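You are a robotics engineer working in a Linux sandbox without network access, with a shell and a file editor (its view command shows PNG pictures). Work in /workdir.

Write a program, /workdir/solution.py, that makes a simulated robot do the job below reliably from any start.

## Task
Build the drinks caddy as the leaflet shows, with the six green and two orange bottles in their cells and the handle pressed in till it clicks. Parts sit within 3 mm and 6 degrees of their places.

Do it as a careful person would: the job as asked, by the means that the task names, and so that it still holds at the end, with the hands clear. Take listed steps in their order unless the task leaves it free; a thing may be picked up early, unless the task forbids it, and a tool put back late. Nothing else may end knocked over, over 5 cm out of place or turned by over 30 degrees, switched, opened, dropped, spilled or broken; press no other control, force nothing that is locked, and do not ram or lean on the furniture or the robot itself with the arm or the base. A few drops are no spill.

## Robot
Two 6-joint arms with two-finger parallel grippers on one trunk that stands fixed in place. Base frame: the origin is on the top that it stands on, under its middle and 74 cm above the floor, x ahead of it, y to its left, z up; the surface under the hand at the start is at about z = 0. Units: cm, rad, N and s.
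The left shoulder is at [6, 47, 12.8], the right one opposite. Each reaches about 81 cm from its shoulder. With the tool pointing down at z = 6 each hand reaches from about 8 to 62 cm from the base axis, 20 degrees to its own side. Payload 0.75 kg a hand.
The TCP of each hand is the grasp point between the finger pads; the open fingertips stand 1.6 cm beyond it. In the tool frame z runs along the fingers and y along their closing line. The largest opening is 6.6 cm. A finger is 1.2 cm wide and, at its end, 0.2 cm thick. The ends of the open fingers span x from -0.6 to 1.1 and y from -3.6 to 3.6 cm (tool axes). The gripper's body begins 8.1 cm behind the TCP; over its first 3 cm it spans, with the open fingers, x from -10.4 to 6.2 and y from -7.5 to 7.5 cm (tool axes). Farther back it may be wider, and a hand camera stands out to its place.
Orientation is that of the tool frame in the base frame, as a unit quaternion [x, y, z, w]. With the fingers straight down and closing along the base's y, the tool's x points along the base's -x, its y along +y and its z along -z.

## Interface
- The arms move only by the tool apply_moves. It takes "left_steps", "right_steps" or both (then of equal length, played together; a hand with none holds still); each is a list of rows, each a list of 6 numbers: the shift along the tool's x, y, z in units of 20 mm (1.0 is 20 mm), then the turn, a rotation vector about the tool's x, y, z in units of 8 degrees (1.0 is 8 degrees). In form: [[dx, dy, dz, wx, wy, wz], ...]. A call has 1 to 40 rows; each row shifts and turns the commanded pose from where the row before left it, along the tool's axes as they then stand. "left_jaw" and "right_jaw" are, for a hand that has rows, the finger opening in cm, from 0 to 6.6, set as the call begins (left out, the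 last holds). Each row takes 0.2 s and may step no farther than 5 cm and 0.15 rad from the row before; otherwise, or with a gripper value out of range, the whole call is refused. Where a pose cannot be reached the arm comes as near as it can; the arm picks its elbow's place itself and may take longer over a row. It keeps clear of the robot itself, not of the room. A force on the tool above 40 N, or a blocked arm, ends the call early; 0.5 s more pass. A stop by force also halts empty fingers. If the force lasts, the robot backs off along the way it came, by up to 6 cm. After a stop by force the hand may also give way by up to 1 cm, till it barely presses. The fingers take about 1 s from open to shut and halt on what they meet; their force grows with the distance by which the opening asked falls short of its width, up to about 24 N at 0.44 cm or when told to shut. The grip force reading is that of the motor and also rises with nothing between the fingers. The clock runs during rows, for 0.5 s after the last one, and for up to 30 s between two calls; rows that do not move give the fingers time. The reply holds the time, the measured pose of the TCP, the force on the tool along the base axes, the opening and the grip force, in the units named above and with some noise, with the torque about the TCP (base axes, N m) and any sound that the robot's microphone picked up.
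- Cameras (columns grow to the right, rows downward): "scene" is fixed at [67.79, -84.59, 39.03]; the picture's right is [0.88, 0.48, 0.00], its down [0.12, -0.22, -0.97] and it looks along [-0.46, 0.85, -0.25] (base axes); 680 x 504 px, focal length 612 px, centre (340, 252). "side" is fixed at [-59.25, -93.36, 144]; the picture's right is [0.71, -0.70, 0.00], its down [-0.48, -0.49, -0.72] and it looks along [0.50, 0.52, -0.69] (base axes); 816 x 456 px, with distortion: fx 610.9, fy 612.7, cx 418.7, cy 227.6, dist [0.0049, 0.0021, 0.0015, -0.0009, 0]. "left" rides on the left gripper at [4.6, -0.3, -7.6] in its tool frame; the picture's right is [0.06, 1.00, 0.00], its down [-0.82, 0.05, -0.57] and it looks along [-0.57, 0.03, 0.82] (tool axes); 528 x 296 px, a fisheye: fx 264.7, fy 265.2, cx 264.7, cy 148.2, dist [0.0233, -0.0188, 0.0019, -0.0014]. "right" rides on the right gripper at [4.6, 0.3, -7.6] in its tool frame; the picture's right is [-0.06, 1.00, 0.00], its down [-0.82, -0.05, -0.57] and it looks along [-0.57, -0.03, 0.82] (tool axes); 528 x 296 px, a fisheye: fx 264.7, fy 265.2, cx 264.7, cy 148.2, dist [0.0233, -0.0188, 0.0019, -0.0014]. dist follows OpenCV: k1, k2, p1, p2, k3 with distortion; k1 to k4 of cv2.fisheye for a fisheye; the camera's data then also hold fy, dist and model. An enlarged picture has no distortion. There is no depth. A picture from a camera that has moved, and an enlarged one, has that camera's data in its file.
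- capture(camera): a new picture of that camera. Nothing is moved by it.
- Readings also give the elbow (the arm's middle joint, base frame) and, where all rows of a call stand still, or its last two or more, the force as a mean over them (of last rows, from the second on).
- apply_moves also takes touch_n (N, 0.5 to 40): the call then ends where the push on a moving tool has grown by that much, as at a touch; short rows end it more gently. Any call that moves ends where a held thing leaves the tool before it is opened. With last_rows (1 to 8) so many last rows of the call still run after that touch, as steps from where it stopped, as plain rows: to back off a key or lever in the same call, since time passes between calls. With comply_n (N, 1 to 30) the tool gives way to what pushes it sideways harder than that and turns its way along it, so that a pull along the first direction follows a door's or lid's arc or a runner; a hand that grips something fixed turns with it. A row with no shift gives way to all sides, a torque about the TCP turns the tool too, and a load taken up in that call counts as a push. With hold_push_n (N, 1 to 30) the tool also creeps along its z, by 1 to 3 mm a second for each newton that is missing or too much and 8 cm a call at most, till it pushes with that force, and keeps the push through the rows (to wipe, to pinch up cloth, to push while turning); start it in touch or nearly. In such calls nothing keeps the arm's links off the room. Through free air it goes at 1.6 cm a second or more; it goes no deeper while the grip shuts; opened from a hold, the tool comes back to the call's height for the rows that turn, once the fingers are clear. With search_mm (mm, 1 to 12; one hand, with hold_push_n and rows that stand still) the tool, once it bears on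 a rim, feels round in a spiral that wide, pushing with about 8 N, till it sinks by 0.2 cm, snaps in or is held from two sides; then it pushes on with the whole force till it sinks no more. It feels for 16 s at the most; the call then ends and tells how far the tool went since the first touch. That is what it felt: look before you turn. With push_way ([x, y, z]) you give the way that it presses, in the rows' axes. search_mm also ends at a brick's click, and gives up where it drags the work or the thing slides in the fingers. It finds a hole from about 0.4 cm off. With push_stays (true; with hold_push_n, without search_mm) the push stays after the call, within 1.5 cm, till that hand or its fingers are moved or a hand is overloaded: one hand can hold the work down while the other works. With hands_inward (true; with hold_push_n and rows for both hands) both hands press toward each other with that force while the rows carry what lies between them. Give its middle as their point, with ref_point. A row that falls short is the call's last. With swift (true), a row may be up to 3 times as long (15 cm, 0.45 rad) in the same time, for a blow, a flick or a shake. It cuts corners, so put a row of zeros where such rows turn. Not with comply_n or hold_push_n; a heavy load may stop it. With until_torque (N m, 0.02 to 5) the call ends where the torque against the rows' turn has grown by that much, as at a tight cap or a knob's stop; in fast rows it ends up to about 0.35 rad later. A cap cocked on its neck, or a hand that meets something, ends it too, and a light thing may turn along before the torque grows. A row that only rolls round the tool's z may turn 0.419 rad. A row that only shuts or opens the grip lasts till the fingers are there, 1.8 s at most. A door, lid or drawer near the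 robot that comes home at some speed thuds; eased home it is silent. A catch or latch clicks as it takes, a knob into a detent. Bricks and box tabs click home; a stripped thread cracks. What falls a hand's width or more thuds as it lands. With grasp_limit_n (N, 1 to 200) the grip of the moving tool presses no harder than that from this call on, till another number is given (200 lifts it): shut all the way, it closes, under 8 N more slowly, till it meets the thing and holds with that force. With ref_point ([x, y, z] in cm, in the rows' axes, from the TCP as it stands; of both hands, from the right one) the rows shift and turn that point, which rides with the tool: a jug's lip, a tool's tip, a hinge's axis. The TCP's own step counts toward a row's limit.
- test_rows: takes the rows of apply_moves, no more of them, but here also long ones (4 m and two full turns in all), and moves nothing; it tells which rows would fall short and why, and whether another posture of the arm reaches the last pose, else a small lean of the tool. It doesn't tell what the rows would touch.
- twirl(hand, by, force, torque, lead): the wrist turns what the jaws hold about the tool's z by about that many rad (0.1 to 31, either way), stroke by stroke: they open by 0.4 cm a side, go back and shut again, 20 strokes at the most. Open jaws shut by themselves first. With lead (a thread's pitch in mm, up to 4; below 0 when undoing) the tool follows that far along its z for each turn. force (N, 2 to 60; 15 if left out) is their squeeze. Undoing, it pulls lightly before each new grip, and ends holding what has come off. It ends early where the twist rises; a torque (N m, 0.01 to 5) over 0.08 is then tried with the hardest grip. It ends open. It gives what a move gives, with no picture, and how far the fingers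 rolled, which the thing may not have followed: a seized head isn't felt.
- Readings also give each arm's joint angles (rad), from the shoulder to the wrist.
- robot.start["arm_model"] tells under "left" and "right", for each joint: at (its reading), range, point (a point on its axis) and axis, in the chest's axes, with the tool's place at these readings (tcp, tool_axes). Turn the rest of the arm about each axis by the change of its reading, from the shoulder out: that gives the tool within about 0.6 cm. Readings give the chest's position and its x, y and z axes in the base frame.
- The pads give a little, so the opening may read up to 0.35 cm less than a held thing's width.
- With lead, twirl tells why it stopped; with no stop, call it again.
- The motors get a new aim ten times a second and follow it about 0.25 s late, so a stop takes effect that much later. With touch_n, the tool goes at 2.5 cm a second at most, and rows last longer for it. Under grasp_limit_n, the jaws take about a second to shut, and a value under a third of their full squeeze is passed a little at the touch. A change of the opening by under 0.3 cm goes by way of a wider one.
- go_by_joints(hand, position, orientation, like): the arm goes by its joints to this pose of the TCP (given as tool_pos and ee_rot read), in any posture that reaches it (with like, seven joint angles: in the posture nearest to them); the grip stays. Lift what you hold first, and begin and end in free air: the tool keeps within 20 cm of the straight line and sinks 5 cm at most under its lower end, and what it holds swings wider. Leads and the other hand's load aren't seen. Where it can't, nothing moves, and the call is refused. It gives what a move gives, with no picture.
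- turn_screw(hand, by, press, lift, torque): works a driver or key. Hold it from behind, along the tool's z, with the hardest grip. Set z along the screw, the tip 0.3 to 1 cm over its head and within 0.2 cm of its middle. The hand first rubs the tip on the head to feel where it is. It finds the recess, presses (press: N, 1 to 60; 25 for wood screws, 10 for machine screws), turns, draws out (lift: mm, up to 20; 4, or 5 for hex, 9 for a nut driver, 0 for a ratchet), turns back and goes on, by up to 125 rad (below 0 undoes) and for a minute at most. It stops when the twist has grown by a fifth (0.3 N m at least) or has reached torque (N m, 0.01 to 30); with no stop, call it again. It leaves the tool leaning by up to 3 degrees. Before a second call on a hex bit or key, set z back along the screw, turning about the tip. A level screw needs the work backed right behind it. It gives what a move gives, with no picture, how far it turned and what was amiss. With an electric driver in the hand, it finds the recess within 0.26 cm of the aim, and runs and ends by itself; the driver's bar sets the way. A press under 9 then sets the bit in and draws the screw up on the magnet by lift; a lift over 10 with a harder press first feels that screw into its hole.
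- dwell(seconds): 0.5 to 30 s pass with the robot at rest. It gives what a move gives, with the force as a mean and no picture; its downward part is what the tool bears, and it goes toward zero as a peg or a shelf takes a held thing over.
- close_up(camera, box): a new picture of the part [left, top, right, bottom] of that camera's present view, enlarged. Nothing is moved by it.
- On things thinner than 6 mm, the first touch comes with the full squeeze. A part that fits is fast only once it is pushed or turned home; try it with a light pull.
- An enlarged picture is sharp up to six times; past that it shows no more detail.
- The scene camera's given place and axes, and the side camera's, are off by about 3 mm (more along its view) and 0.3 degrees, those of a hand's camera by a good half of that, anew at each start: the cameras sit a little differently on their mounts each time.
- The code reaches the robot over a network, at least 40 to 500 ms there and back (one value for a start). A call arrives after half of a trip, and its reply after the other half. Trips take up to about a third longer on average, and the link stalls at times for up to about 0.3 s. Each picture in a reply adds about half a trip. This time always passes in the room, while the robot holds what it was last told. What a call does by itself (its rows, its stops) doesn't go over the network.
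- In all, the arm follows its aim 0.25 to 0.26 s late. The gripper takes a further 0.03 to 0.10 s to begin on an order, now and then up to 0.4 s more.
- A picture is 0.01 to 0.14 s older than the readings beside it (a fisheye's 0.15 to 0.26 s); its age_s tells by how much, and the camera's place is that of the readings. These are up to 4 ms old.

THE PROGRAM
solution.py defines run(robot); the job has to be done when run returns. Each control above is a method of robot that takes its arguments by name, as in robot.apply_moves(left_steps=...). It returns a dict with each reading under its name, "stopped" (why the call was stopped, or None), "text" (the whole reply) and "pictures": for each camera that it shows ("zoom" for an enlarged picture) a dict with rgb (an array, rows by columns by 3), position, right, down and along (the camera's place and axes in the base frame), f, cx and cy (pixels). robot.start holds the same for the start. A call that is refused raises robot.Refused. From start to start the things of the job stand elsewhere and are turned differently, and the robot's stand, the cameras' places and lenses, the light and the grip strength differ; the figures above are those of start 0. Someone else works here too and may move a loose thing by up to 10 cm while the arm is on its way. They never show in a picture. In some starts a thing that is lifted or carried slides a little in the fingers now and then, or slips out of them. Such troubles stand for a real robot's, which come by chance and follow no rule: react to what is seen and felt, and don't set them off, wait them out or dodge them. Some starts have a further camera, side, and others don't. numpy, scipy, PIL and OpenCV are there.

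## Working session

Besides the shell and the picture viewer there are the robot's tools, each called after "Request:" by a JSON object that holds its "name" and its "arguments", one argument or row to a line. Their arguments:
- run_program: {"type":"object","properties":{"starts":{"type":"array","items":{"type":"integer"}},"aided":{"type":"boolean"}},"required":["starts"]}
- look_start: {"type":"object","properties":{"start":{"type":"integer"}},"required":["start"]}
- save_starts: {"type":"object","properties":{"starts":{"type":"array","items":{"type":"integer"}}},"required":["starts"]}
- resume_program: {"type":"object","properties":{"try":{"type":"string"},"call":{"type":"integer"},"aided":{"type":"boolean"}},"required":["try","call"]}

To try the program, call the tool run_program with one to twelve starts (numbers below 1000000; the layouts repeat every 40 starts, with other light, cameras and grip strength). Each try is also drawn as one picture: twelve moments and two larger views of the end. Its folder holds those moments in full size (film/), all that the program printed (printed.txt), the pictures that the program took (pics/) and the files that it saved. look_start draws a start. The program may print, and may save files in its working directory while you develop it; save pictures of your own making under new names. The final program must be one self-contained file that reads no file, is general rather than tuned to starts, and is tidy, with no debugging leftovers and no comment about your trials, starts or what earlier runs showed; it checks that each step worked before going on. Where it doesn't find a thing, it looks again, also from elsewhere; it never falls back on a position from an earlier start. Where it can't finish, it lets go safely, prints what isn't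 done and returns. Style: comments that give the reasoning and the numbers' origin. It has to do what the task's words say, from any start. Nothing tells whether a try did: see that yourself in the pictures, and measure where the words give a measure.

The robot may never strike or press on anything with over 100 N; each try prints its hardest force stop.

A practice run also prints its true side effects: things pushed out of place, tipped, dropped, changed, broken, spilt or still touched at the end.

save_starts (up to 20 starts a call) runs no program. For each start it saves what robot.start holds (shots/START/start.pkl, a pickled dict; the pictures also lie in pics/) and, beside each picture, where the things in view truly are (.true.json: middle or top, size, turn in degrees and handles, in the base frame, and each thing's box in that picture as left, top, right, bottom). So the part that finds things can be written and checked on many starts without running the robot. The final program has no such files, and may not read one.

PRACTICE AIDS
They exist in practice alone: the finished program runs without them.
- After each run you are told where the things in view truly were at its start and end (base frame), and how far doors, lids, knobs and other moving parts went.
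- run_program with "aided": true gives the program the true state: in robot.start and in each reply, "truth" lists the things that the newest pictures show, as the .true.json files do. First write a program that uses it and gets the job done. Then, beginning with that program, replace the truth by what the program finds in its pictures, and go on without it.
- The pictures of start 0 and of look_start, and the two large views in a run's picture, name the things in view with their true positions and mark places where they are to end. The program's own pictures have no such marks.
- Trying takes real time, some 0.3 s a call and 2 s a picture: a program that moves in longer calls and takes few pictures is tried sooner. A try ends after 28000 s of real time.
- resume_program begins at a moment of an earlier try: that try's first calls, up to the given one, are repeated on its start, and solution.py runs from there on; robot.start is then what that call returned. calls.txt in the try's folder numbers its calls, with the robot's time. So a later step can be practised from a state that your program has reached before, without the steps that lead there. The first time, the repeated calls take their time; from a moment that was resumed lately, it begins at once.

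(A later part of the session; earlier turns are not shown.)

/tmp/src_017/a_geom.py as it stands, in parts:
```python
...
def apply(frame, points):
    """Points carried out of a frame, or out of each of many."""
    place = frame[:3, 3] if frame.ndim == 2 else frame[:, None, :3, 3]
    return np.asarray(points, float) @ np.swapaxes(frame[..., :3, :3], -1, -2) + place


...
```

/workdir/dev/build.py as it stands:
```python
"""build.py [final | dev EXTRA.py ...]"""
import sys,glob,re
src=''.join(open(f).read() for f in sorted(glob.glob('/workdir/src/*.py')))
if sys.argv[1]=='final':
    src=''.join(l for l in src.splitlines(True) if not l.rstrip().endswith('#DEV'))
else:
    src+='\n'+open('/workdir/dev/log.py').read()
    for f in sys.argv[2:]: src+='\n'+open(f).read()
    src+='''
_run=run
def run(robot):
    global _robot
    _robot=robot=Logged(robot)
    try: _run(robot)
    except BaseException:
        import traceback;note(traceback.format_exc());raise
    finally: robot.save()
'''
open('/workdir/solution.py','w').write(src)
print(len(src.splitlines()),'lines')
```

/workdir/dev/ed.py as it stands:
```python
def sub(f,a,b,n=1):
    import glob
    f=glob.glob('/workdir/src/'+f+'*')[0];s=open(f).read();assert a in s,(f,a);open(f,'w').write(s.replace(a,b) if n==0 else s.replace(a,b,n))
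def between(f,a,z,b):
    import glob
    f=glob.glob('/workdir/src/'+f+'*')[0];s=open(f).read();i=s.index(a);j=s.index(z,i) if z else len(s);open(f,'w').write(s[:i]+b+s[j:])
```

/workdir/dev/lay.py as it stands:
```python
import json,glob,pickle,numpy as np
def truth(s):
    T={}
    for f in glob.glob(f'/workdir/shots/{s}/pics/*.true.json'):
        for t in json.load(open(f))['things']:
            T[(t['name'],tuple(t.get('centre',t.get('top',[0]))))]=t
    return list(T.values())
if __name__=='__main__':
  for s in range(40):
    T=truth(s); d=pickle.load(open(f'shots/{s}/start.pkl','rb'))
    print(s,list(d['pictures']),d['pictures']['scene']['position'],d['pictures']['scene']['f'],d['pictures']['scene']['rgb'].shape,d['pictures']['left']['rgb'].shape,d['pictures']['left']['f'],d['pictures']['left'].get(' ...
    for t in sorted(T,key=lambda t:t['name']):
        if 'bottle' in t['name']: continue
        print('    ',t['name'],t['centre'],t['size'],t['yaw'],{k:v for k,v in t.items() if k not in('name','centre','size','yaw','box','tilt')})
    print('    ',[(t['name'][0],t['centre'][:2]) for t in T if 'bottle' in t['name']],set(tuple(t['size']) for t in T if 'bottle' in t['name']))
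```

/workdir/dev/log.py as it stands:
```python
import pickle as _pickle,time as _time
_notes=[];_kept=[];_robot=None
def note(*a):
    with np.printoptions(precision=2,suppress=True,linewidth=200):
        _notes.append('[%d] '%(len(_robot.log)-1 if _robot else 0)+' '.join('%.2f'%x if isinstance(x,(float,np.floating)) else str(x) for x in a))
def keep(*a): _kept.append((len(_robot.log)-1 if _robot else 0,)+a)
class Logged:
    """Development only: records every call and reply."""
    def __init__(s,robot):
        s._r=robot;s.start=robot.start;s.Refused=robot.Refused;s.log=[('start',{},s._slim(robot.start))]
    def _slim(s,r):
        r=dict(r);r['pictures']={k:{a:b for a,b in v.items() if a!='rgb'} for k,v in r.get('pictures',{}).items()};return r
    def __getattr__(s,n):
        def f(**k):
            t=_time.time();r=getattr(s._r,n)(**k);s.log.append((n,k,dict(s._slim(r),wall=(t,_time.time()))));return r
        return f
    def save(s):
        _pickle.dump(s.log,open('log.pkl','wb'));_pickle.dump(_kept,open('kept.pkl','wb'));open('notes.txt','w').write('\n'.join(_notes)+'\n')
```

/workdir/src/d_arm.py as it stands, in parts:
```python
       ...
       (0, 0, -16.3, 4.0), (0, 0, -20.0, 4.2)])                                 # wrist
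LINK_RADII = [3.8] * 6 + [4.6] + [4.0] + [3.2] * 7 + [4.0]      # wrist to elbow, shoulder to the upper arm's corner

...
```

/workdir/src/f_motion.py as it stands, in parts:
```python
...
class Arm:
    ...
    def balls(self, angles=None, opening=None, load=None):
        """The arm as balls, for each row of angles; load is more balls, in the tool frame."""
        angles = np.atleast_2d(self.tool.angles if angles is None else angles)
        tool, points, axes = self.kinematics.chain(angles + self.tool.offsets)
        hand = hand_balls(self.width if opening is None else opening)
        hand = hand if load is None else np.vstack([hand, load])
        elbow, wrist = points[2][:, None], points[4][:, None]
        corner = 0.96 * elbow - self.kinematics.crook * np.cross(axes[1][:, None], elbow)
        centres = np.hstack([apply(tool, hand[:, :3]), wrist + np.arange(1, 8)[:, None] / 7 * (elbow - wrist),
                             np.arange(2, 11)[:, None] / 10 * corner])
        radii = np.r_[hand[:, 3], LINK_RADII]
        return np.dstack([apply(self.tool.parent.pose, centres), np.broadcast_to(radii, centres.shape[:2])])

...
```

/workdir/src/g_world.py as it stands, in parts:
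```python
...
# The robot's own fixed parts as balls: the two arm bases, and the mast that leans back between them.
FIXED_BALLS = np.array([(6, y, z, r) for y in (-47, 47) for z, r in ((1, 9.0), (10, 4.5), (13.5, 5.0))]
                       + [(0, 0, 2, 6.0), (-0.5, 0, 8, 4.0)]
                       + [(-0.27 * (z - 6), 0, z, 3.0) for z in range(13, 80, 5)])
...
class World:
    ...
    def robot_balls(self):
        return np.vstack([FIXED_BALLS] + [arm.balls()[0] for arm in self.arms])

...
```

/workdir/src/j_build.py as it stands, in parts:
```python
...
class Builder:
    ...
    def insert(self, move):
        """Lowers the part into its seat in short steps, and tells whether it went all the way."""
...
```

```bash
cd /workdir && cat > /tmp/e.py <<'EOF'
import sys;sys.path.insert(0,'dev')
from ed import *
sub('d_','[4.0] + [3.2] * 7 + [4.0]      # wrist to elbow, shoulder to the upper arm\'s corner','[3.2] * 4 + [4.0]      # forearm to elbow, upper arm to its corner')
sub('f_','''        centres = np.hstack([apply(tool, hand[:, :3]), wrist + np.arange(1, 8)[:, None] / 7 * (elbow - wrist),
                             np.arange(2, 11)[:, None] / 10 * corner])''','''        share = np.arange(1, 8)[:, None] / 7
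        centres = np.hstack([apply(tool, hand[:, :3]), wrist + share * (elbow - wrist), share[2:] * corner])''')
sub('g_','((1, 9.0), (10, 4.5), (13.5, 5.0))','((1, 9.0), (11, 4.5))')
sub('g_','''        return np.vstack([FIXED_BALLS] + [arm.balls()[0] for arm in self.arms])''','''        """All of the robot that can hide something, with the gaps from each shoulder up filled in."""
        balls = [FIXED_BALLS]
        for arm in self.arms:
            own, shoulder = arm.balls()[0], arm.kinematics.shoulder
            balls += [own, np.c_[np.linspace(shoulder, own[-1, :3], 12), [5.2, 4.6, 4.0] + [3.2] * 9]]
        return np.vstack(balls)''')
EOF
python3 /tmp/e.py; cat > dev/ps.sh <<'EOF'
# ps.sh: plans all layouts; prints only the failures
cd /workdir; export OMP_NUM_THREADS=1; seq 0 39 | xargs -P2 -n5 python3 dev/plansim.py > /tmp/plans 2>&1; grep -v "^[0-9]* ok " /tmp/plans | uniq | cut -c1-160 | head -12; grep -c "^[0-9]* ok " /tmp/plans
EOF
export OMP_NUM_THREADS=1; python3 dev/plansim.py 4 | uniq | cut -c1-200 | head -3; python3 dev/build.py dev; rm -r /tmp/src_017; cp -r src /tmp/src_017; sh dev/ps.sh
```

```text
4 ok lL0:0 sL10:1 sL-10:1 sL-10:0 gR50:5 gR40:4 gR30:2 gL40:4 gL30:2 gL20:0 oR30:2 oR30:2 hL-50:9 | 773s cpu 34s surv 5.0 gap 1.0 look -0.11
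2035 lines
Still running in the background as job /tmp/bash_jobs.1000/8e44806fe0e9 (pid 5273).
```

```bash
cd /workdir; ls /tmp/bash_jobs.1000/8e44806fe0e9; cat /tmp/bash_jobs.1000/8e44806fe0e9/stdout | tail -20; cat /tmp/bash_jobs.1000/8e44806fe0e9/rc; wc -l src/*; cat dev/ps.sh; ps aux | grep plansim | head
```

```text
pid
stderr
stdout
waiter
4 ok lL0:0 sL10:1 sL-10:1 sL-10:0 gR50:5 gR40:4 gR30:2 gL40:4 gL30:2 gL20:0 oR30:2 oR30:2 hL-50:9 | 773s cpu 34s surv 5.0 gap 1.0 look -0.11
2035 lines
    92 src/a_geom.py
   240 src/b_shapes.py
   243 src/c_view.py
    85 src/d_arm.py
   117 src/e_estimate.py
   186 src/f_motion.py
   214 src/g_world.py
   139 src/h_search.py
   270 src/i_plan.py
   421 src/j_build.py
  2007 total
# ps.sh: plans all layouts; prints only the failures
cd /workdir; export OMP_NUM_THREADS=1; seq 0 39 | xargs -P2 -n5 python3 dev/plansim.py > /tmp/plans 2>&1; grep -v "^[0-9]* ok " /tmp/plans | uniq | cut -c1-160 | head -12; grep -c "^[0-9]* ok " /tmp/plans
agent     5287  0.0  0.0   3528  2408 ?        S    06:53   0:00 xargs -P2 -n5 python3 dev/plansim.py
agent     5317  0.0  0.0   4320  2676 ?        S    07:02   0:00 grep plansimcat: /tmp/bash_jobs.1000/8e44806fe0e9/rc: No such file or directory
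```

```bash
cd /workdir; cat src/a_geom.py src/b_shapes.py
```

```text
import collections
import contextlib
import itertools

import cv2
import numpy as np
from scipy.optimize import linear_sum_assignment
from scipy.spatial.distance import cdist
from scipy.spatial.transform import Rotation

# --------------------------------------------------------------------------
# Geometry. Lengths are in cm, angles in rad; a pose is a 4 x 4 matrix.
# --------------------------------------------------------------------------

DEG = np.pi / 180
X, Y, Z = np.eye(3)
norm, inverse = np.linalg.norm, np.linalg.inv


def turn(vector):
    """Rotation matrix of a rotation vector, or of each of many."""
    return Rotation.from_rotvec(vector).as_matrix()


def turn_about(axis, angles):
    return turn(np.multiply.outer(angles, axis))


def turn_vector(matrix):
    return Rotation.from_matrix(matrix).as_rotvec()


def pose(place=(0, 0, 0), axes=(X, Y, Z)):
    out = np.zeros(np.broadcast_shapes(np.shape(place)[:-1], np.shape(axes)[:-2]) + (4, 4))
    out[..., :3, :3], out[..., :3, 3], out[..., 3, 3] = axes, place, 1
    return out


def flat_pose(x, y, yaw, z=0.0):
    return pose((x, y, z), turn_about(Z, yaw))


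def yaw_of(frame):
    return np.arctan2(frame[1, 0], frame[0, 0])


def apply(frame, points):
    """Points carried out of a frame, or out of each of many."""
    place = frame[:3, 3] if frame.ndim == 2 else frame[:, None, :3, 3]
    return np.asarray(points, float) @ np.swapaxes(frame[..., :3, :3], -1, -2) + place


def moved_balls(frame, balls):
    return np.c_[apply(frame, balls[:, :3]), balls[:, 3]]


def shifted(frame, shift):
    """The pose moved along the base axes."""
    return pose(frame[..., :3, 3] + shift, frame[..., :3, :3])


def twist_pose(twist):
    """Pose of a twist: three shifts, then a rotation vector."""
    return pose(twist[:3], turn(twist[3:6]))


def twist_of(frame):
    return np.r_[frame[:3, 3], turn_vector(frame[:3, :3])]


def adjoint(frame):
    """Carries a small twist from the frame's own axes to its parent's."""
    out = np.zeros((6, 6))
    out[:3, :3] = out[3:, 3:] = frame[:3, :3]
    out[:3, 3:] = np.cross(frame[:3, 3], frame[:3, :3].T).T
    return out


def blend(first, second, share):
    """The pose a share of the way from the first to the second."""
    swing = turn_vector(first[:3, :3].T @ second[:3, :3])
    return pose(first[:3, 3] + share * (second[:3, 3] - first[:3, 3]),
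                first[:3, :3] @ turn(share * swing))


def unit(vectors):
    vectors = np.asarray(vectors, float)
    return vectors / np.maximum(norm(vectors, axis=-1, keepdims=True), 1e-9)


def wrap(angle, period=2 * np.pi):
    return (angle + period / 2) % period - period / 2


# --------------------------------------------------------------------------
# The shapes of the things, measured in enlarged pictures. Each has its origin
# in the middle of its foot, x along its length and z up.
# --------------------------------------------------------------------------

BOARD = 0.8                     # caddy walls and floor, base plates of the holders
FLOOR = 1.1                     # top of the caddy's floor, which stands on small feet
RIM = 6.6                       # top of the caddy's walls
SOCKET_TOP = 7.0
PLATE_HEIGHT = 7.0              # a divider
PLATE_THICKNESS = 0.6
LONG_HALF, SHORT_HALF = 12.45, 6.05
PITCH = 6.4                     # from cell to cell
RACK_PLACES = (9.0, -9.0, -3.0, 3.0)    # y in the rack: the long divider, the short ones
BOTTLE_HEIGHT, BOTTLE_RADIUS, CAP_RADIUS = 15.2, 2.7, 1.52
HANDLE_HEIGHT = 20.7
BAR_LEVEL = 19.45               # middle of the handle's bar over its feet
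LEG_X = 13.85                   # middle of a handle leg and of a socket
SOCKET_FLOOR = 3.1
EDGE_STEP = 0.2                 # spacing of the points on a modelled edge
CREASE, CONTOUR, STRIPE = range(3)      # between two faces, against the background, a pale printed line


def box(x, y, z, colour, bevel=0.06, drawn=True):
    """A box from three ranges; one that is not drawn only hides and blocks."""
    limits = np.sort(np.array([x, y, z], float), axis=1)
    return limits[:, 0], limits[:, 1], colour, bevel, drawn


class Outline:
    """Points on the edges of a shape as one eye sees them."""

    def __init__(self, points, along, outward, kind, edge, colour):
        self.points, self.along, self.outward = np.broadcast_arrays(points, along, outward)
        self.kind, self.edge, self.colour = (np.broadcast_to(field, len(points)) for field in (kind, edge, colour))

    def __getitem__(self, keep):
        return Outline(*(field[keep] for field in vars(self).values()))

    def __len__(self):
        return len(self.points)

    def __add__(self, other):
        return Outline(*map(np.concatenate, zip(vars(self).values(), vars(other).values())))


class Edges:
    """Rounded edges, each between two faces."""

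    def __init__(self, edges):
        """edges: (points, normal of one face, normal of the other, bevel, colour)."""
        self.points = np.vstack([e[0] for e in edges])
        self.face_a, self.face_b = (
            np.vstack([np.broadcast_to(unit(e[k]), e[0].shape) for e in edges]) for k in (1, 2))
        counts = [len(e[0]) for e in edges]
        self.bevel = np.repeat([e[3] for e in edges], counts)[:, None]
        self.colour = np.repeat([e[4] for e in edges], counts)
        self.edge = np.repeat(np.arange(len(edges)), counts)
        self.along = unit(np.cross(self.face_a, self.face_b))

    def outline(self, eye):
        to_eye = unit(eye - self.points)
        facing = np.sort([(to_eye * self.face_a).sum(1), (to_eye * self.face_b).sum(1)], axis=0)
        corner = self.face_a + self.face_b
        outward = unit(np.cross(self.along, to_eye))
        outward *= np.where((outward * corner).sum(1) < 0, -1, 1)[:, None]
        contour = facing[0] < 0
        # A rounded edge shows where the ray grazes it, or else in its middle.
        bulge = np.where(contour[:, None], outward, unit(corner))
        points = self.points + self.bevel * (bulge - corner)
        # Beside a face seen nearly edge on, a crease merges with the contour.
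        keep = (facing[1] > 0) & (contour | (facing[0] > 0.12))
        return Outline(points, self.along, outward, np.where(contour, CONTOUR, CREASE), self.edge, self.colour)[keep]


def line_points(first, last):
    first, last = np.asarray(first, float), np.asarray(last, float)
    count = max(1, int(norm(last - first) / EDGE_STEP))
    return first + (np.arange(count)[:, None] + 0.5) / count * (last - first)


def filling_balls(low, high, spacing=2.0):
    """A grid of balls (x, y, z, radius) that fills a box out to its corners."""
    radius = (high - low).min() / 2
    lines = [np.linspace(a + radius, b - radius, 1 + int((b - a - 2 * radius) / spacing + 0.7))
             for a, b in zip(low, high)]
    return np.array(list(itertools.product(*lines, [radius])))


class BoxShape:
    """A thing made of boxes."""

    slop = 0.015                        # how far an edge may show from where it is modelled

    def __init__(self, boxes, period=np.pi):
        self.period = period            # the turn about z after which it looks the same
        self.low = np.array([b[0] for b in boxes])
        self.high = np.array([b[1] for b in boxes])
        self.colour = boxes[0][2]
        self.middle = (self.low.min(0) + self.high.max(0)) / 2
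        self.half = self.high.max(0) - self.middle
        self.balls = np.vstack([filling_balls(low, high) for low, high in zip(self.low, self.high)])
        edges = []
        for (low, high, colour, bevel, drawn), axis, sign_a, sign_b in itertools.product(
                boxes, range(3), (-1, 1), (-1, 1)):
            along, face_a, face_b = np.roll(np.eye(3), -axis, axis=0) * [[1], [sign_a], [sign_b]]
            half = (high - low) / 2
            middle = low + half * (1 + face_a + face_b)
            points = line_points(middle - along * half, middle + along * half)
            # Where another box joins on, there is no edge.
            joined = np.minimum(self.distance(points + 0.04 * face_a - 0.02 * face_b),
                                self.distance(points + 0.04 * face_b - 0.02 * face_a)) < 0
            if drawn and not joined.all():
                edges.append((points[~joined], face_a, face_b, bevel, colour))
        self.edges = Edges(edges) if edges else None

    def outline(self, eye):
        outline = self.edges.outline(eye)
        return outline[~self.hides(eye, outline.points, shrink=0.07, spare=0.5)]

    def distance(self, points):
        """Signed distance from the surface."""
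        points = points[..., None, :]
        beyond = np.maximum(self.low - points, points - self.high)
        return (norm(np.maximum(beyond, 0), axis=-1) + np.minimum(beyond.max(-1), 0)).min(-1)

    def hides(self, eye, points, shrink=0.0, spare=0.1):
        """Which points lie behind the shape, by more than the spare length."""
        ray = (points - eye)[:, None, :] + 1e-9
        near, far = (self.low + shrink - eye) / ray, (self.high - shrink - eye) / ray
        enter, leave = np.minimum(near, far).max(2), np.maximum(near, far).min(2)
        return ((enter < leave) & (leave > 0) & (enter < 1 - spare / norm(ray, axis=2))).any(1)


class BottleShape:
    """A bottle; its glass hardly shows, so its label, its cap and the foot of the drink are outlined."""

    DRUMS = np.array([(BOTTLE_RADIUS, 0.0, 10.6), (2.35, 10.6, 11.7), (1.9, 11.7, 12.6),
                      (CAP_RADIUS, 12.6, BOTTLE_HEIGHT)])          # radius, foot, top
    SIDES = ((BOTTLE_RADIUS, 1.4, 9.1), (CAP_RADIUS, 13.8, 15.1))  # label and cap
    STRIPE_LEVEL = 9.25
    slop = 0.028
    period = 15 * DEG                   # any turn would do; grips are tried in these steps
    middle = np.array([0, 0, BOTTLE_HEIGHT / 2])
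    half = np.array([BOTTLE_RADIUS, BOTTLE_RADIUS, BOTTLE_HEIGHT / 2])
    balls = np.array([(0, 0, z, BOTTLE_RADIUS) for z in (2.7, 4.5, 6.3, 8.1)] + [(0, 0, 10.5, 2.2), (0, 0, 14.0, 1.5)]
                     + [(1.8 * np.cos(a), 1.8 * np.sin(a), 0.9, 0.9) for a in np.arange(8) * np.pi / 4])

    def __init__(self, colour):
        self.colour = colour
        edges = []
        for radius, level, face, bevel in ((CAP_RADIUS, BOTTLE_HEIGHT, Z, 0.12), (2.5, 0.2, -Z, 0.3)):
            angles = np.linspace(0, 2 * np.pi, 4 * int(1.6 * radius / EDGE_STEP), endpoint=False)
            for arc in np.split(angles, 4):
                radial = np.c_[np.cos(arc), np.sin(arc), 0 * arc]
                edges.append((radius * radial + level * Z, radial, face, bevel, colour))
        self.edges = Edges(edges)

    def outline(self, eye):
        outline = self.edges.outline(eye)
        for number, ((radius, foot, top), sign) in enumerate(itertools.product(self.SIDES, (-1, 1))):
            # The ray grazes a drum along one of its straight lines.
            if radius < 0.9 * norm(eye[:2]):
                radial = turn(sign * np.arccos(radius / norm(eye[:2])) * Z) @ unit(eye * (1, 1, 0))
                points = line_points(radius * radial + foot * Z, radius * radial + top * Z)
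                outline += Outline(points, Z, radial, CONTOUR, 8 + number, self.colour)
        angles = np.arange(0, 2 * np.pi, EDGE_STEP / BOTTLE_RADIUS)
        radial, along, _ = turn_about(Z, angles).transpose(2, 0, 1)
        points = BOTTLE_RADIUS * radial + self.STRIPE_LEVEL * Z
        outline += Outline(points, along, Z, STRIPE, 14 + angles.astype(int), self.colour)[
            (unit(eye - points) * radial).sum(1) > 0.05]
        return outline[~self.hides(eye, outline.points, shrink=0.3, spare=0.8)]

    def distance(self, points):
        radius, foot, top = self.DRUMS.T
        across = norm(points[..., :2], axis=-1)[..., None] - radius
        along = np.maximum(foot - points[..., 2:], points[..., 2:] - top)
        return (np.hypot(np.maximum(across, 0), np.maximum(along, 0))
                + np.minimum(np.maximum(across, along), 0)).min(-1)

    def hides(self, eye, points, shrink=0.0, spare=0.1):
        radius, foot, top = self.DRUMS.T
        ray = points - eye + 1e-9
        flat = (ray[:, :2] ** 2).sum(1)[:, None]
        nearest = -(ray[:, :2] @ eye[:2])[:, None] / flat
        chord = nearest ** 2 - (eye[:2] @ eye[:2] - (radius - shrink) ** 2) / flat
        half = np.sqrt(np.maximum(chord, 0))
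        lower, upper = (foot + shrink - eye[2]) / ray[:, 2:], (top - shrink - eye[2]) / ray[:, 2:]
        enter = np.maximum(nearest - half, np.minimum(lower, upper))
        leave = np.minimum(nearest + half, np.maximum(lower, upper))
        return ((enter < leave) & (leave > 0) & (enter < 1 - spare / norm(ray, axis=1)[:, None])).any(1)


def caddy_shape():
    """An open box, 25 x 12.2 inside, with pairs of ribs for the dividers and a socket at each end."""
    boxes = [box((-13.3, 13.3), (-6.9, 6.9), (FLOOR - BOARD, FLOOR), "brown")]
    wall = (FLOOR, RIM)
    for s in (-1, 1):
        boxes += [box((-13.3, 13.3), (6.1 * s, 6.9 * s), wall, "brown"),
                  box((12.5 * s, 13.3 * s), (-6.1, 6.1), wall, "brown"),
                  box((13.3 * s, 14.68 * s), (-1.33, 1.33), (2.6, SOCKET_TOP), "black", 0.03)]
        for rib in (np.array([0.35, 0.75]), np.array([-0.35, -0.75])):
            boxes.append(box((12.1 * s, 12.5 * s), rib, wall, "brown", drawn=False))
            boxes += [box(x + rib, (5.7 * s, 6.1 * s), wall, "brown", drawn=False) for x in (-PITCH, 0, PITCH)]
    return BoxShape(boxes)


def divider_shape(half, slots, slots_up):
    """A plate with slots 0.73 wide through half its height."""
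    thick = (-PLATE_THICKNESS / 2, PLATE_THICKNESS / 2)
    lower, upper = (0, PLATE_HEIGHT / 2), (PLATE_HEIGHT / 2, PLATE_HEIGHT)
    cuts = np.r_[-half, np.add.outer(slots, (-0.365, 0.365)).ravel(), half].reshape(-1, 2)
    return BoxShape([box((-half, half), thick, lower if slots_up else upper, "wood")]
                    + [box(x, thick, upper if slots_up else lower, "wood") for x in cuts])


def rack_shape():
    pegs = [box((x - 0.7, x + 0.7), (y + 0.38 * s, y + 0.98 * s), (BOARD, 2.6), "wood", drawn=False)
            for x, y, s in itertools.product((-4.2, 4.2), RACK_PLACES, (-1, 1))]
    return BoxShape([box((-7, 7), (-11, 11), (0, BOARD), "wood")] + pegs, 2 * np.pi)


def handle_shape():
    legs = [box((s * (LEG_X - 0.5), s * (LEG_X + 0.5)), (-1, 1), (0, HANDLE_HEIGHT), "black") for s in (-1, 1)]
    bar = box((0.5 - LEG_X, LEG_X - 0.5), (-0.9, 0.9), (BAR_LEVEL - 0.9, BAR_LEVEL + 0.9), "wood", 0.4)
    return BoxShape(legs + [bar])


def stand_shape():
    cheeks = [box((x - 1.5, x + 1.5), (1.08 * s, 1.88 * s), (BOARD, 4.0), "wood", drawn=False)
              for x, s in itertools.product((-LEG_X, LEG_X), (-1, 1))]
    return BoxShape([box((-16.5, 16.5), (-3.5, 3.5), (0, BOARD), "wood")] + cheeks)


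def leaflet_shape():
    """A sheet 42 wide on a wedge 19.3 deep and 26.5 high that rises along x, as a flight of steps."""
    return BoxShape([box((19.3 * (share - 0.5), 9.65), (-21, 21), (26.5 * share, 26.5 * (share + 1 / 12)),
                         "white", drawn=False) for share in np.arange(12) / 12])
```

```bash
cd /workdir; cat src/c_view.py src/d_arm.py src/e_estimate.py
```

```text
# --------------------------------------------------------------------------
# Pictures, and fitting a shape's outline to the edges in one
# --------------------------------------------------------------------------

class Lens:
    """Maps points in a camera's frame (right, down, along) to pixels."""

    def __init__(self, picture):
        self.height, self.width = picture["rgb"].shape[:2]
        self.focus = np.array([picture["f"], picture.get("fy", picture["f"])])
        # The given centre counts from a pixel's corner, arrays from its middle.
        self.centre = np.array([picture["cx"], picture["cy"]]) - 0.5
        self.model = picture.get("model")
        self.dist = picture.get("dist")

    def project(self, points):
        depth = np.maximum(points[..., 2:], 1e-3)
        flat = points[..., :2] / depth
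        if self.model == "fisheye":
            radius = np.maximum(norm(flat, axis=-1, keepdims=True), 1e-9)
            angle = np.arctan(radius)
            flat = flat * angle / radius * np.polyval(np.r_[self.dist[::-1], 1], angle ** 2)
        elif self.dist is not None:
            k1, k2, p1, p2, k3 = self.dist
            flat = np.clip(flat, -2, 2)
            square = (flat ** 2).sum(-1, keepdims=True)
            skew = np.array([p2, p1])
            flat = flat * (np.polyval([k3, k2, k1, 1], square) + 2 * (flat @ skew)[..., None]) + square * skew
        return flat * self.focus + self.centre

    def shows(self, pixels, border=3):
        return ((pixels >= border) & (pixels < np.array([self.width, self.height]) - 1 - border)).all(-1)

    def box_round(self, pixels, margin):
        """A box to enlarge, within the six times that are sharp; None if it would gain little."""
        size = np.array([self.width, self.height])
        span = np.clip(np.ptp(pixels, axis=0) + 2 * margin, self.width / 6, size)
        span = np.minimum(np.maximum(span, 0.6 * span.max()), size)
        corner = np.clip((pixels.min(0) + pixels.max(0) - span) / 2, 0, size - span)
        return [int(value) for value in np.r_[corner, corner + span]] if span[0] < 0.7 * self.width else None


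def sample(image, pixels):
    """Values of an image at an M x N x 2 array of pixel positions."""
    return cv2.remap(image, np.ascontiguousarray(pixels, np.float32), None, cv2.INTER_LINEAR,
                     borderMode=cv2.BORDER_REPLICATE)


def ramp(values, zero, one):
    return np.clip((values - zero) / (one - zero), 0, 1)


def tints(rgb):
    """Log ratios red/green and green/blue, which shade and exposure leave alone."""
    logs = np.log(rgb + 6.0)
    return logs[..., :2] - logs[..., 1:]


class Picture:
    """A picture with maps of how well each pixel suits each colour."""

    def __init__(self, picture, table_tint):
        self.lens = Lens(picture)
        # Blur mixes amounts of light, which go about with the square of a pixel's value;
        # only in those terms does an edge stay where it is.
        self.light = cv2.GaussianBlur(np.asarray(picture["rgb"], np.float32) ** 2, (0, 0), 0.7)
        self.rgb = np.sqrt(self.light)
        grey = self.rgb.mean(2)
        self.bright = np.percentile(grey[::4, ::4], 92)
        # Tints count from the table's, which takes out the camera's colour cast.
        red, yellow = np.moveaxis(tints(self.rgb) - np.float32(table_tint), 2, 0)
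        light = grey / self.bright
        # In these terms pale wood lies along rust = 0.03 and the caddy along rust = 0.18; orange
        # is as warm as the caddy's shaded parts, but lighter.
        warm, rust = red + yellow, red - 0.52 * yellow
        plain = ramp(np.abs(red), 0.2, 0.1)
        self.colours = {
            "green": ramp(-red, 0.12, 0.35),
            "orange": np.maximum(ramp(red, 0.2, 0.35) * ramp(warm * light, 0.18, 0.36), ramp(red, 0.5, 0.7)),
            "brown": ramp(rust, 0.05, 0.12) * ramp(warm, 0.08, 0.2) * ramp(warm * light, 0.55, 0.35),
            "wood": ramp(np.abs(rust - 0.03), 0.12, 0.06) * ramp(warm, 0.06, 0.16) * ramp(warm, 0.8, 0.6),
            "black": plain * ramp(light, 0.5, 0.32),
            "white": plain * ramp(light, 0.35, 0.5) * ramp(-warm, 0.05, 0.11),
            "table": plain * ramp(light, 0.35, 0.5) * ramp(np.abs(warm), 0.11, 0.05),
        }

    def edges_across(self, pixels, normals, outline, reach, stride):
        """Looks for edges along each normal, up to reach steps of stride pixels either way.

        Gives, for each point and step, how clear an edge there is (0 to 1) and its offset in pixels.
        """
        steps = np.arange(-reach - 2, reach + 3) * stride
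        line = pixels[:, None] + steps[:, None] * normals[:, None]
        aside = normals[:, None, ::-1] * [1, -1] * max(stride, 1.2)
        light = self.light if stride <= 1 else cv2.GaussianBlur(self.light, (0, 0), 0.5 * stride)
        left, middle, right = (sample(light, line + k * aside) for k in (-1, 0, 1))
        profile = (left + middle + right) / 3
        slope = norm(profile[:, 2:] - profile[:, :-2], axis=2)
        # A stripe is no step but a narrow peak, plainest in blue.
        stripe = outline.kind[:, None] == STRIPE
        peaks = cv2.morphologyEx(cv2.blur(profile[..., 2], (3, 1)), cv2.MORPH_TOPHAT, np.ones((1, 13)))
        slope = np.where(stripe, 2 * peaks[:, 1:-1], slope)
        before, here, after = slope[:, :-2], slope[:, 1:-1], slope[:, 2:]
        peak = (here >= before) & (here > after)
        offsets = steps[2:-2] + stride * peak * (before - after) / np.minimum(2 * (before + after) - 4 * here, -1e-6)
        # Clear means a step of a tenth in brightness, running the way the model's edge runs.
        level = np.sqrt(norm(profile[:, 2:-2], axis=2)) + 1
        contrast = (here / (2 * level * (level + 0.23 * self.bright))) ** 2
        crossing = norm(left - right, axis=2)[:, 2:-2] / (here + 1e-6)
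        clear = peak * contrast / (contrast + 0.045 ** 2) * ramp(crossing, 0.9, 0.4)
        for colour in set(outline.colour):
            mine = outline.colour == colour
            suits = sample(self.colours[colour], line[mine])
            inside = np.maximum(suits[:, :-4], suits[:, 1:-3])
            outside = np.maximum(suits[:, 4:], suits[:, 3:-1])
            clear[mine] *= 0.1 + 0.9 * np.choose(outline.kind[mine, None],
                                                 (np.minimum(inside, outside), inside, suits.max(1, keepdims=True)))
        return clear, offsets


class Trace:
    """A shape's visible outline at one pose in a picture, and how it moves with that pose."""

    def __init__(self, lens, shape, placed, hidden, spacing=4.0):
        outline = shape.outline(inverse(placed)[:3, 3])
        outline = outline[lens.shows(lens.project(apply(placed, outline.points)))]
        pixels = lens.project(apply(placed, outline.points))
        motion = np.stack([lens.project(apply(placed, outline.points + 0.01 * axis)) - pixels
                           for axis in (X, Y, Z)], axis=2) / 0.01
        along = np.einsum("npk,nk->np", motion, outline.along)
        # Thin the points out to an even spacing in the picture.
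        marks = np.cumsum(norm(along, axis=1)) * EDGE_STEP // spacing
        keep = np.flatnonzero(np.diff(marks, prepend=0) > 0)
        keep = keep[~hidden(outline.points[keep])]
        self.outline, self.pixels, motion = outline[keep], pixels[keep], motion[keep]
        normals = unit(along[keep, ::-1] * [1, -1])
        gain = np.einsum("np,npk->nk", normals, motion)
        sign = np.where((gain * self.outline.outward).sum(1) < 0, -1, 1)[:, None]
        self.normals, gain = normals * sign, gain * sign
        self.slop = shape.slop * norm(gain, axis=1)             # in pixels
        self.jacobian = np.c_[gain, np.cross(self.outline.points, gain)]

    def weights(self, found):
        """Inverse variances; the points of one edge share a bias, so together they count as less than one."""
        count = np.bincount(self.outline.edge, found)[self.outline.edge]
        bias = np.hypot(0.3, self.slop * np.where(self.outline.kind == CREASE, 2, 1))
        return found / (0.7 ** 2 + 2 * count * bias ** 2)


class Match:
    """The pose that a picture gives a shape, with the information it holds on it."""

    def __init__(self, placed, information, pull, support, count):
        self.placed, self.information, self.pull = placed, information, pull
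        self.support, self.count = support, count


def nearest_edges(clear, offsets, expected, width):
    """For each point, the clearest edge near its expected offset: weight and offset."""
    weight = clear * np.exp(-0.5 * ((offsets - expected[:, None]) / width[:, None]) ** 2)
    best = weight.argmax(1)[:, None]
    return np.take_along_axis(weight, best, 1)[:, 0], np.take_along_axis(offsets, best, 1)[:, 0]


def settle(trace, clear, offsets, twist, prior, prior_twist, widths):
    """Least squares on the nearest edges, with a tolerance that narrows from pass to pass."""
    for width in widths:
        found, target = nearest_edges(clear, offsets, trace.jacobian @ twist, np.hypot(width, 2 * trace.slop))
        weighted = trace.jacobian.T * trace.weights(found)
        information = weighted @ trace.jacobian
        twist = np.linalg.solve(information + prior, weighted @ target + prior @ prior_twist)
    return twist, found, information, weighted @ target


def likely_twists(picture, trace, spread, rng, draws=1500):
    """Searches the whole spread of a pose for the places where most of the outline lies on edges.

    Each draw pins the least certain point to one of the edges near it, which
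    narrows down the other points, and goes on so till all are pinned.
    """
    jacobian, prior = trace.jacobian, np.linalg.inv(spread)
    sigma = np.sqrt(np.einsum("nk,kl,nl->n", jacobian, spread, jacobian))
    span = 3 * np.percentile(sigma, 90) + 3
    stride = max(1.0, span / 50)
    reach = int(span / stride)
    clear, offsets = picture.edges_across(trace.pixels, trace.normals, trace.outline, reach, stride)
    soft = np.pad(cv2.GaussianBlur(clear, (7, 1), 1.2), ((0, 0), (1, 1)))
    best = [np.zeros(6)]
    for _ in range(6):
        twists, left = np.zeros((draws // 6, 6)), spread.copy()
        for _ in range(9):
            variance = np.einsum("nk,kl,nl->n", jacobian, left, jacobian)
            point = np.argmax(variance * rng.random(len(variance)) ** 2 * clear.max(1))
            total = variance[point] + (0.7 * stride) ** 2
            gap = offsets[point] - (twists @ jacobian[point])[:, None]
            odds = np.cumsum((clear[point] ** 2 + 0.002) * np.exp(-0.5 * gap ** 2 / total) + 1e-30, axis=1)
            chosen = (odds < rng.random((len(odds), 1)) * odds[:, -1:]).sum(1)
            gain = left @ jacobian[point] / total
            twists += gap[np.arange(len(gap)), chosen][:, None] * gain
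            left -= np.outer(gain, gain) * total
        columns = np.clip(np.rint(twists @ jacobian.T / stride).astype(int) + reach + 1, 0, 2 * reach + 2)
        best += list(twists[np.argsort(-soft[np.arange(len(soft)), columns].sum(1))[:2]])
    results = [settle(trace, clear, offsets, twist, prior, np.zeros(6), stride * np.array([2.5, 1.8, 1.2]))[:2]
               for twist in best]
    results.sort(key=lambda r: 0.5 * r[0] @ prior @ r[0] - r[1].sum())
    distinct = []
    for twist, _ in results:
        if all(np.abs(jacobian @ (twist - other)).max() > 3 * stride for other in distinct):
            distinct.append(twist)
    return distinct[:3], stride


def match_outline(picture, shape, expected, spread, hidden):
    """Fits a shape near its expected pose in the camera's frame; None if too little of it is in view.

    spread is the covariance of that pose in the shape's own axes, and hidden
    tells which points of the shape lie behind other things.
    """
    trace = Trace(picture.lens, shape, expected, hidden)
    if len(trace.pixels) < 12:
        return None
    prior = np.linalg.inv(spread)
    starts, stride = likely_twists(picture, trace, spread, np.random.default_rng(0))
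    best, best_score = None, -np.inf
    for twist in starts:
        placed = expected
        for widths in ((3.0 * stride, 2.0 * stride, 1.5), (1.8, 1.2, 1.0)):
            placed = placed @ twist_pose(twist)
            trace = Trace(picture.lens, shape, placed, hidden)
            if len(trace.pixels) < 12:
                break
            clear, offsets = picture.edges_across(trace.pixels, trace.normals, trace.outline, int(2.5 * widths[0]), 1.0)
            back = twist_of(inverse(placed) @ expected)
            twist, found, information, pull = settle(trace, clear, offsets, np.zeros(6), prior, back, widths)
        else:
            score = (found - 0.2).sum() - 0.5 * (twist - back) @ prior @ (twist - back)
            if score > best_score:
                best_score = score
                best = Match(placed @ twist_pose(twist), information, pull - information @ twist,
                             found.mean(), len(found))
    return best


# --------------------------------------------------------------------------
# The arms' kinematics and bulk
# --------------------------------------------------------------------------

class Kinematics:
    """A waist, a shoulder, an elbow and a ball wrist (roll, pitch, roll), taken from the arm model.

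    Places count from the shoulder. Angles are those of the readings without the
    unused third one, with the left arm's mirrored joints counted like the right's.
    """

    USED = [0, 1, 3, 4, 5, 6]

    def __init__(self, model, chest):
        points = np.array(model["point"])[self.USED] + chest
        self.shoulder = points[1]
        self.upper, self.fore = norm(points[2] - points[1]), norm(points[4] - points[2])
        self.hand = norm(np.array(model["tcp"]) + chest - points[4])
        mirror = np.sign(model["axis"][0][2])
        self.signs = np.array([mirror, 1, 1, mirror, 1, mirror])
        at = self.angles(model["at"])
        upper = turn(-at[0] * Z) @ (points[2] - points[1])
        self.crook = np.arctan2(upper[0], upper[2]) - at[1]     # the elbow sits ahead of the upper arm
        self.limits = np.array(model["range"])[self.USED]
        # The robot won't quite straighten its elbow, and the rolls of a straight wrist would spin.
        self.limits[2, 0], self.limits[4, 0] = self.crook + 0.2, 0.2

    def angles(self, reading):
        return np.array(reading)[self.USED] * self.signs

    def slack(self, angles):
        """How far the nearest joint limit is; below 0, the angles are out of reach."""
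        # The wrist has to stay ahead of the waist's axis, or the waist would flip round.
        ahead = self.upper * np.sin(angles[..., 1] + self.crook) + self.fore * np.sin(angles[..., 1] + angles[..., 2])
        return np.minimum(np.minimum(angles - self.limits[:, 0], self.limits[:, 1] - angles).min(-1), (ahead - 5) / 15)

    def solve(self, tool):
        """Joint angles for a tool pose, or for each of many."""
        wrist = tool[..., :3, 3] - self.hand * tool[..., :3, 2]
        span = norm(wrist, axis=-1)
        waist, line = np.arctan2(wrist[..., 1], wrist[..., 0]), np.arccos(wrist[..., 2] / span)
        gap = self.upper ** 2 - self.fore ** 2
        upper = line - np.arccos(np.clip((span ** 2 + gap) / (2 * self.upper * span), -1, 1))
        fore = line + np.arccos(np.clip((span ** 2 - gap) / (2 * self.fore * span), -1, 1))
        bend = turn_about(Y, -fore) @ turn_about(Z, -waist) @ tool[..., :3, :3]
        return np.stack([waist, upper - self.crook, fore - upper + self.crook,
                         np.arctan2(bend[..., 1, 2], bend[..., 0, 2]), np.arccos(np.clip(bend[..., 2, 2], -1, 1)),
                         np.arctan2(bend[..., 2, 1], -bend[..., 2, 0])], axis=-1)

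    def chain(self, angles):
        """The tool's pose, a point on each joint's axis, and the axes."""
        lengths = (0, self.upper, self.fore, 0, self.hand, 0)
        angles = angles + np.array([0, self.crook, -self.crook, 0, 0, 0])
        frame, place, points, axes = np.eye(3), np.zeros_like(angles[..., :3]), [], []
        for angle, axis, length in zip(angles.T, (Z, Y, Y, Z, Y, Z), lengths):
            frame = frame @ turn_about(axis, angle)
            points.append(place)
            axes.append(frame @ axis)
            place = place + length * frame[..., 2]
        return pose(place, frame), np.array(points), np.array(axes)

    def jacobian(self, angles):
        """The tool's twist, in its own axes, for each joint's turn."""
        tool, points, axes = self.chain(angles)
        return np.c_[np.cross(axes, tool[:3, 3] - points) @ tool[:3, :3], axes @ tool[:3, :3]].T


# The gripper as balls (x, y, z, radius) in the tool frame, measured in pictures.
FINGER_BALLS = np.array([           # y counts from the finger's inner face
    (-0.1, 0.15, 1.3, 0.35), (0.5, 0.15, 1.3, 0.35), (-0.4, 0.35, 0.5, 0.5), (0.55, 0.4, 0.5, 0.55),
    (-0.6, 0.65, -0.6, 0.75), (0.65, 0.7, -0.6, 0.8), (-0.9, 1.0, -2.0, 1.1), (0.7, 1.15, -2.0, 1.1),
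    (-1.2, 1.4, -3.7, 1.4), (0.95, 1.6, -3.7, 1.4), (-1.5, 1.6, -5.6, 1.7), (1.2, 1.9, -5.4, 1.7)])
HAND_BALLS = np.array(
    [(-0.5, y, -8.9, 2.3) for y in (-6, -3, 0, 3, 6)]                           # the fingers' rail
    + [(5.05, 0, -8.6, 1.7), (3.0, 0, -10.0, 1.8), (-1.7, 0, -12.0, 3.8),       # camera, its bracket, motor
       (-7.2, 0, -12.6, 2.9), (-10.0, 0, -12.0, 3.0),                           # second camera
       (0, 0, -16.3, 4.0), (0, 0, -20.0, 4.2)])                                 # wrist
LINK_RADII = [3.8] * 6 + [4.6] + [3.2] * 4 + [4.0]      # forearm to elbow, upper arm to its corner


def hand_balls(opening):
    finger = FINGER_BALLS + (0, opening / 2, 0, 0)
    return np.vstack([finger, finger * (1, -1, 1, 1), HAND_BALLS])


# --------------------------------------------------------------------------
# One Kalman filter holds everything uncertain: where the things are, where
# the cameras sit, and how the arms differ from their readings. Every outline
# matched in a picture thus also calibrates the arm that carries the camera.
# --------------------------------------------------------------------------

class Estimator:
    def __init__(self):
        self.nodes, self.covariance = [], np.zeros((0, 0))

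    def enrol(self, node):
        self.nodes.append(node)
        self.covariance = np.pad(self.covariance, (0, 6))
        return slice(6 * len(self.nodes) - 6, 6 * len(self.nodes))

    def snapshot(self):
        return self.covariance.copy(), [dict(vars(node)) for node in self.nodes]

    def restore(self, snapshot):
        self.covariance = snapshot[0].copy()
        for node, state in zip(self.nodes, snapshot[1]):
            vars(node).update(state)

    def relation(self, viewer, node):
        """A node's pose in a viewer's frame, that pose's Jacobian and its covariance."""
        placed = inverse(viewer.pose) @ node.pose
        jacobian = node.jacobian() - adjoint(inverse(placed)) @ viewer.jacobian()
        return placed, jacobian, jacobian @ self.covariance @ jacobian.T

    def update(self, viewer, node, match):
        """Takes in a match; iterated, since the first corrections are some degrees."""
        done = np.zeros(len(self.covariance))
        for _ in range(3):
            placed, jacobian, spread = self.relation(viewer, node)
            gap = twist_of(inverse(match.placed) @ placed) - jacobian @ done
            gain = self.covariance @ jacobian.T @ inverse(np.eye(6) + match.information @ spread)
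            step = gain @ (match.pull - match.information @ gap) - done
            for other in self.nodes:
                other.correct(step[other.slot])
            done += step
        left = self.covariance - gain @ match.information @ jacobian @ self.covariance
        self.covariance = (left + left.T) / 2


class Node:
    """A pose relative to a parent; its error is a twist in its own axes."""

    known = True

    def __init__(self, estimator, local, sigma, parent=None):
        self.estimator, self.slot = estimator, estimator.enrol(self)
        self.reset(local, sigma, parent)

    def reset(self, local, sigma, parent=None):
        self.local, self.parent = local, parent
        self.estimator.covariance[self.slot] = self.estimator.covariance[:, self.slot] = 0
        self.loosen(sigma)

    def loosen(self, sigma):
        self.estimator.covariance[self.slot, self.slot] += np.diag(np.square(sigma))

    @property
    def pose(self):
        return self.parent.pose @ self.local if self.parent else self.local

    def jacobian(self):
        """How the pose's twist depends on the filter's state."""
        if self.parent:
            out = adjoint(inverse(self.local)) @ self.parent.jacobian()
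        else:
            out = np.zeros((6, len(self.estimator.covariance)))
        out[:, self.slot] = self.own_jacobian()
        return out

    def own_jacobian(self):
        return np.eye(6)

    def correct(self, step):
        self.local = self.local @ twist_pose(step)


class Tool(Node):
    """The tool's true pose; its six errors are the offsets of the joints from their readings."""

    def __init__(self, estimator, kinematics):
        # The tool lies 2 to 6 degrees off its reading, mostly through the wrist.
        shoulder = Node(estimator, pose(kinematics.shoulder), evenly(0.25, 0.005))
        super().__init__(estimator, None, (0.015, 0.012, 0.012, 0.045, 0.04, 0.05), shoulder)
        self.kinematics, self.angles, self.offsets = kinematics, np.zeros(6), np.zeros(6)

    def read(self, angles):
        self.angles = angles
        self.local = self.kinematics.chain(angles + self.offsets)[0]

    def own_jacobian(self):
        return self.kinematics.jacobian(self.angles + self.offsets)

    def correct(self, step):
        self.offsets = self.offsets + step
        self.read(self.angles)


def evenly(shift, angle):
    """Uncertainty of a pose that is free in all ways."""
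    return np.repeat((shift, angle), 3)


def standing(shift, yaw):
    """Uncertainty of a thing that stands on a level top."""
    return np.array((shift, shift, 0.02, 0.002, 0.002, yaw))


def gripped(shift, swing):
    """Uncertainty of a thing between flat pads that close along its y."""
    return np.array((shift, 0.04, shift, 0.008, swing, 0.008))
```

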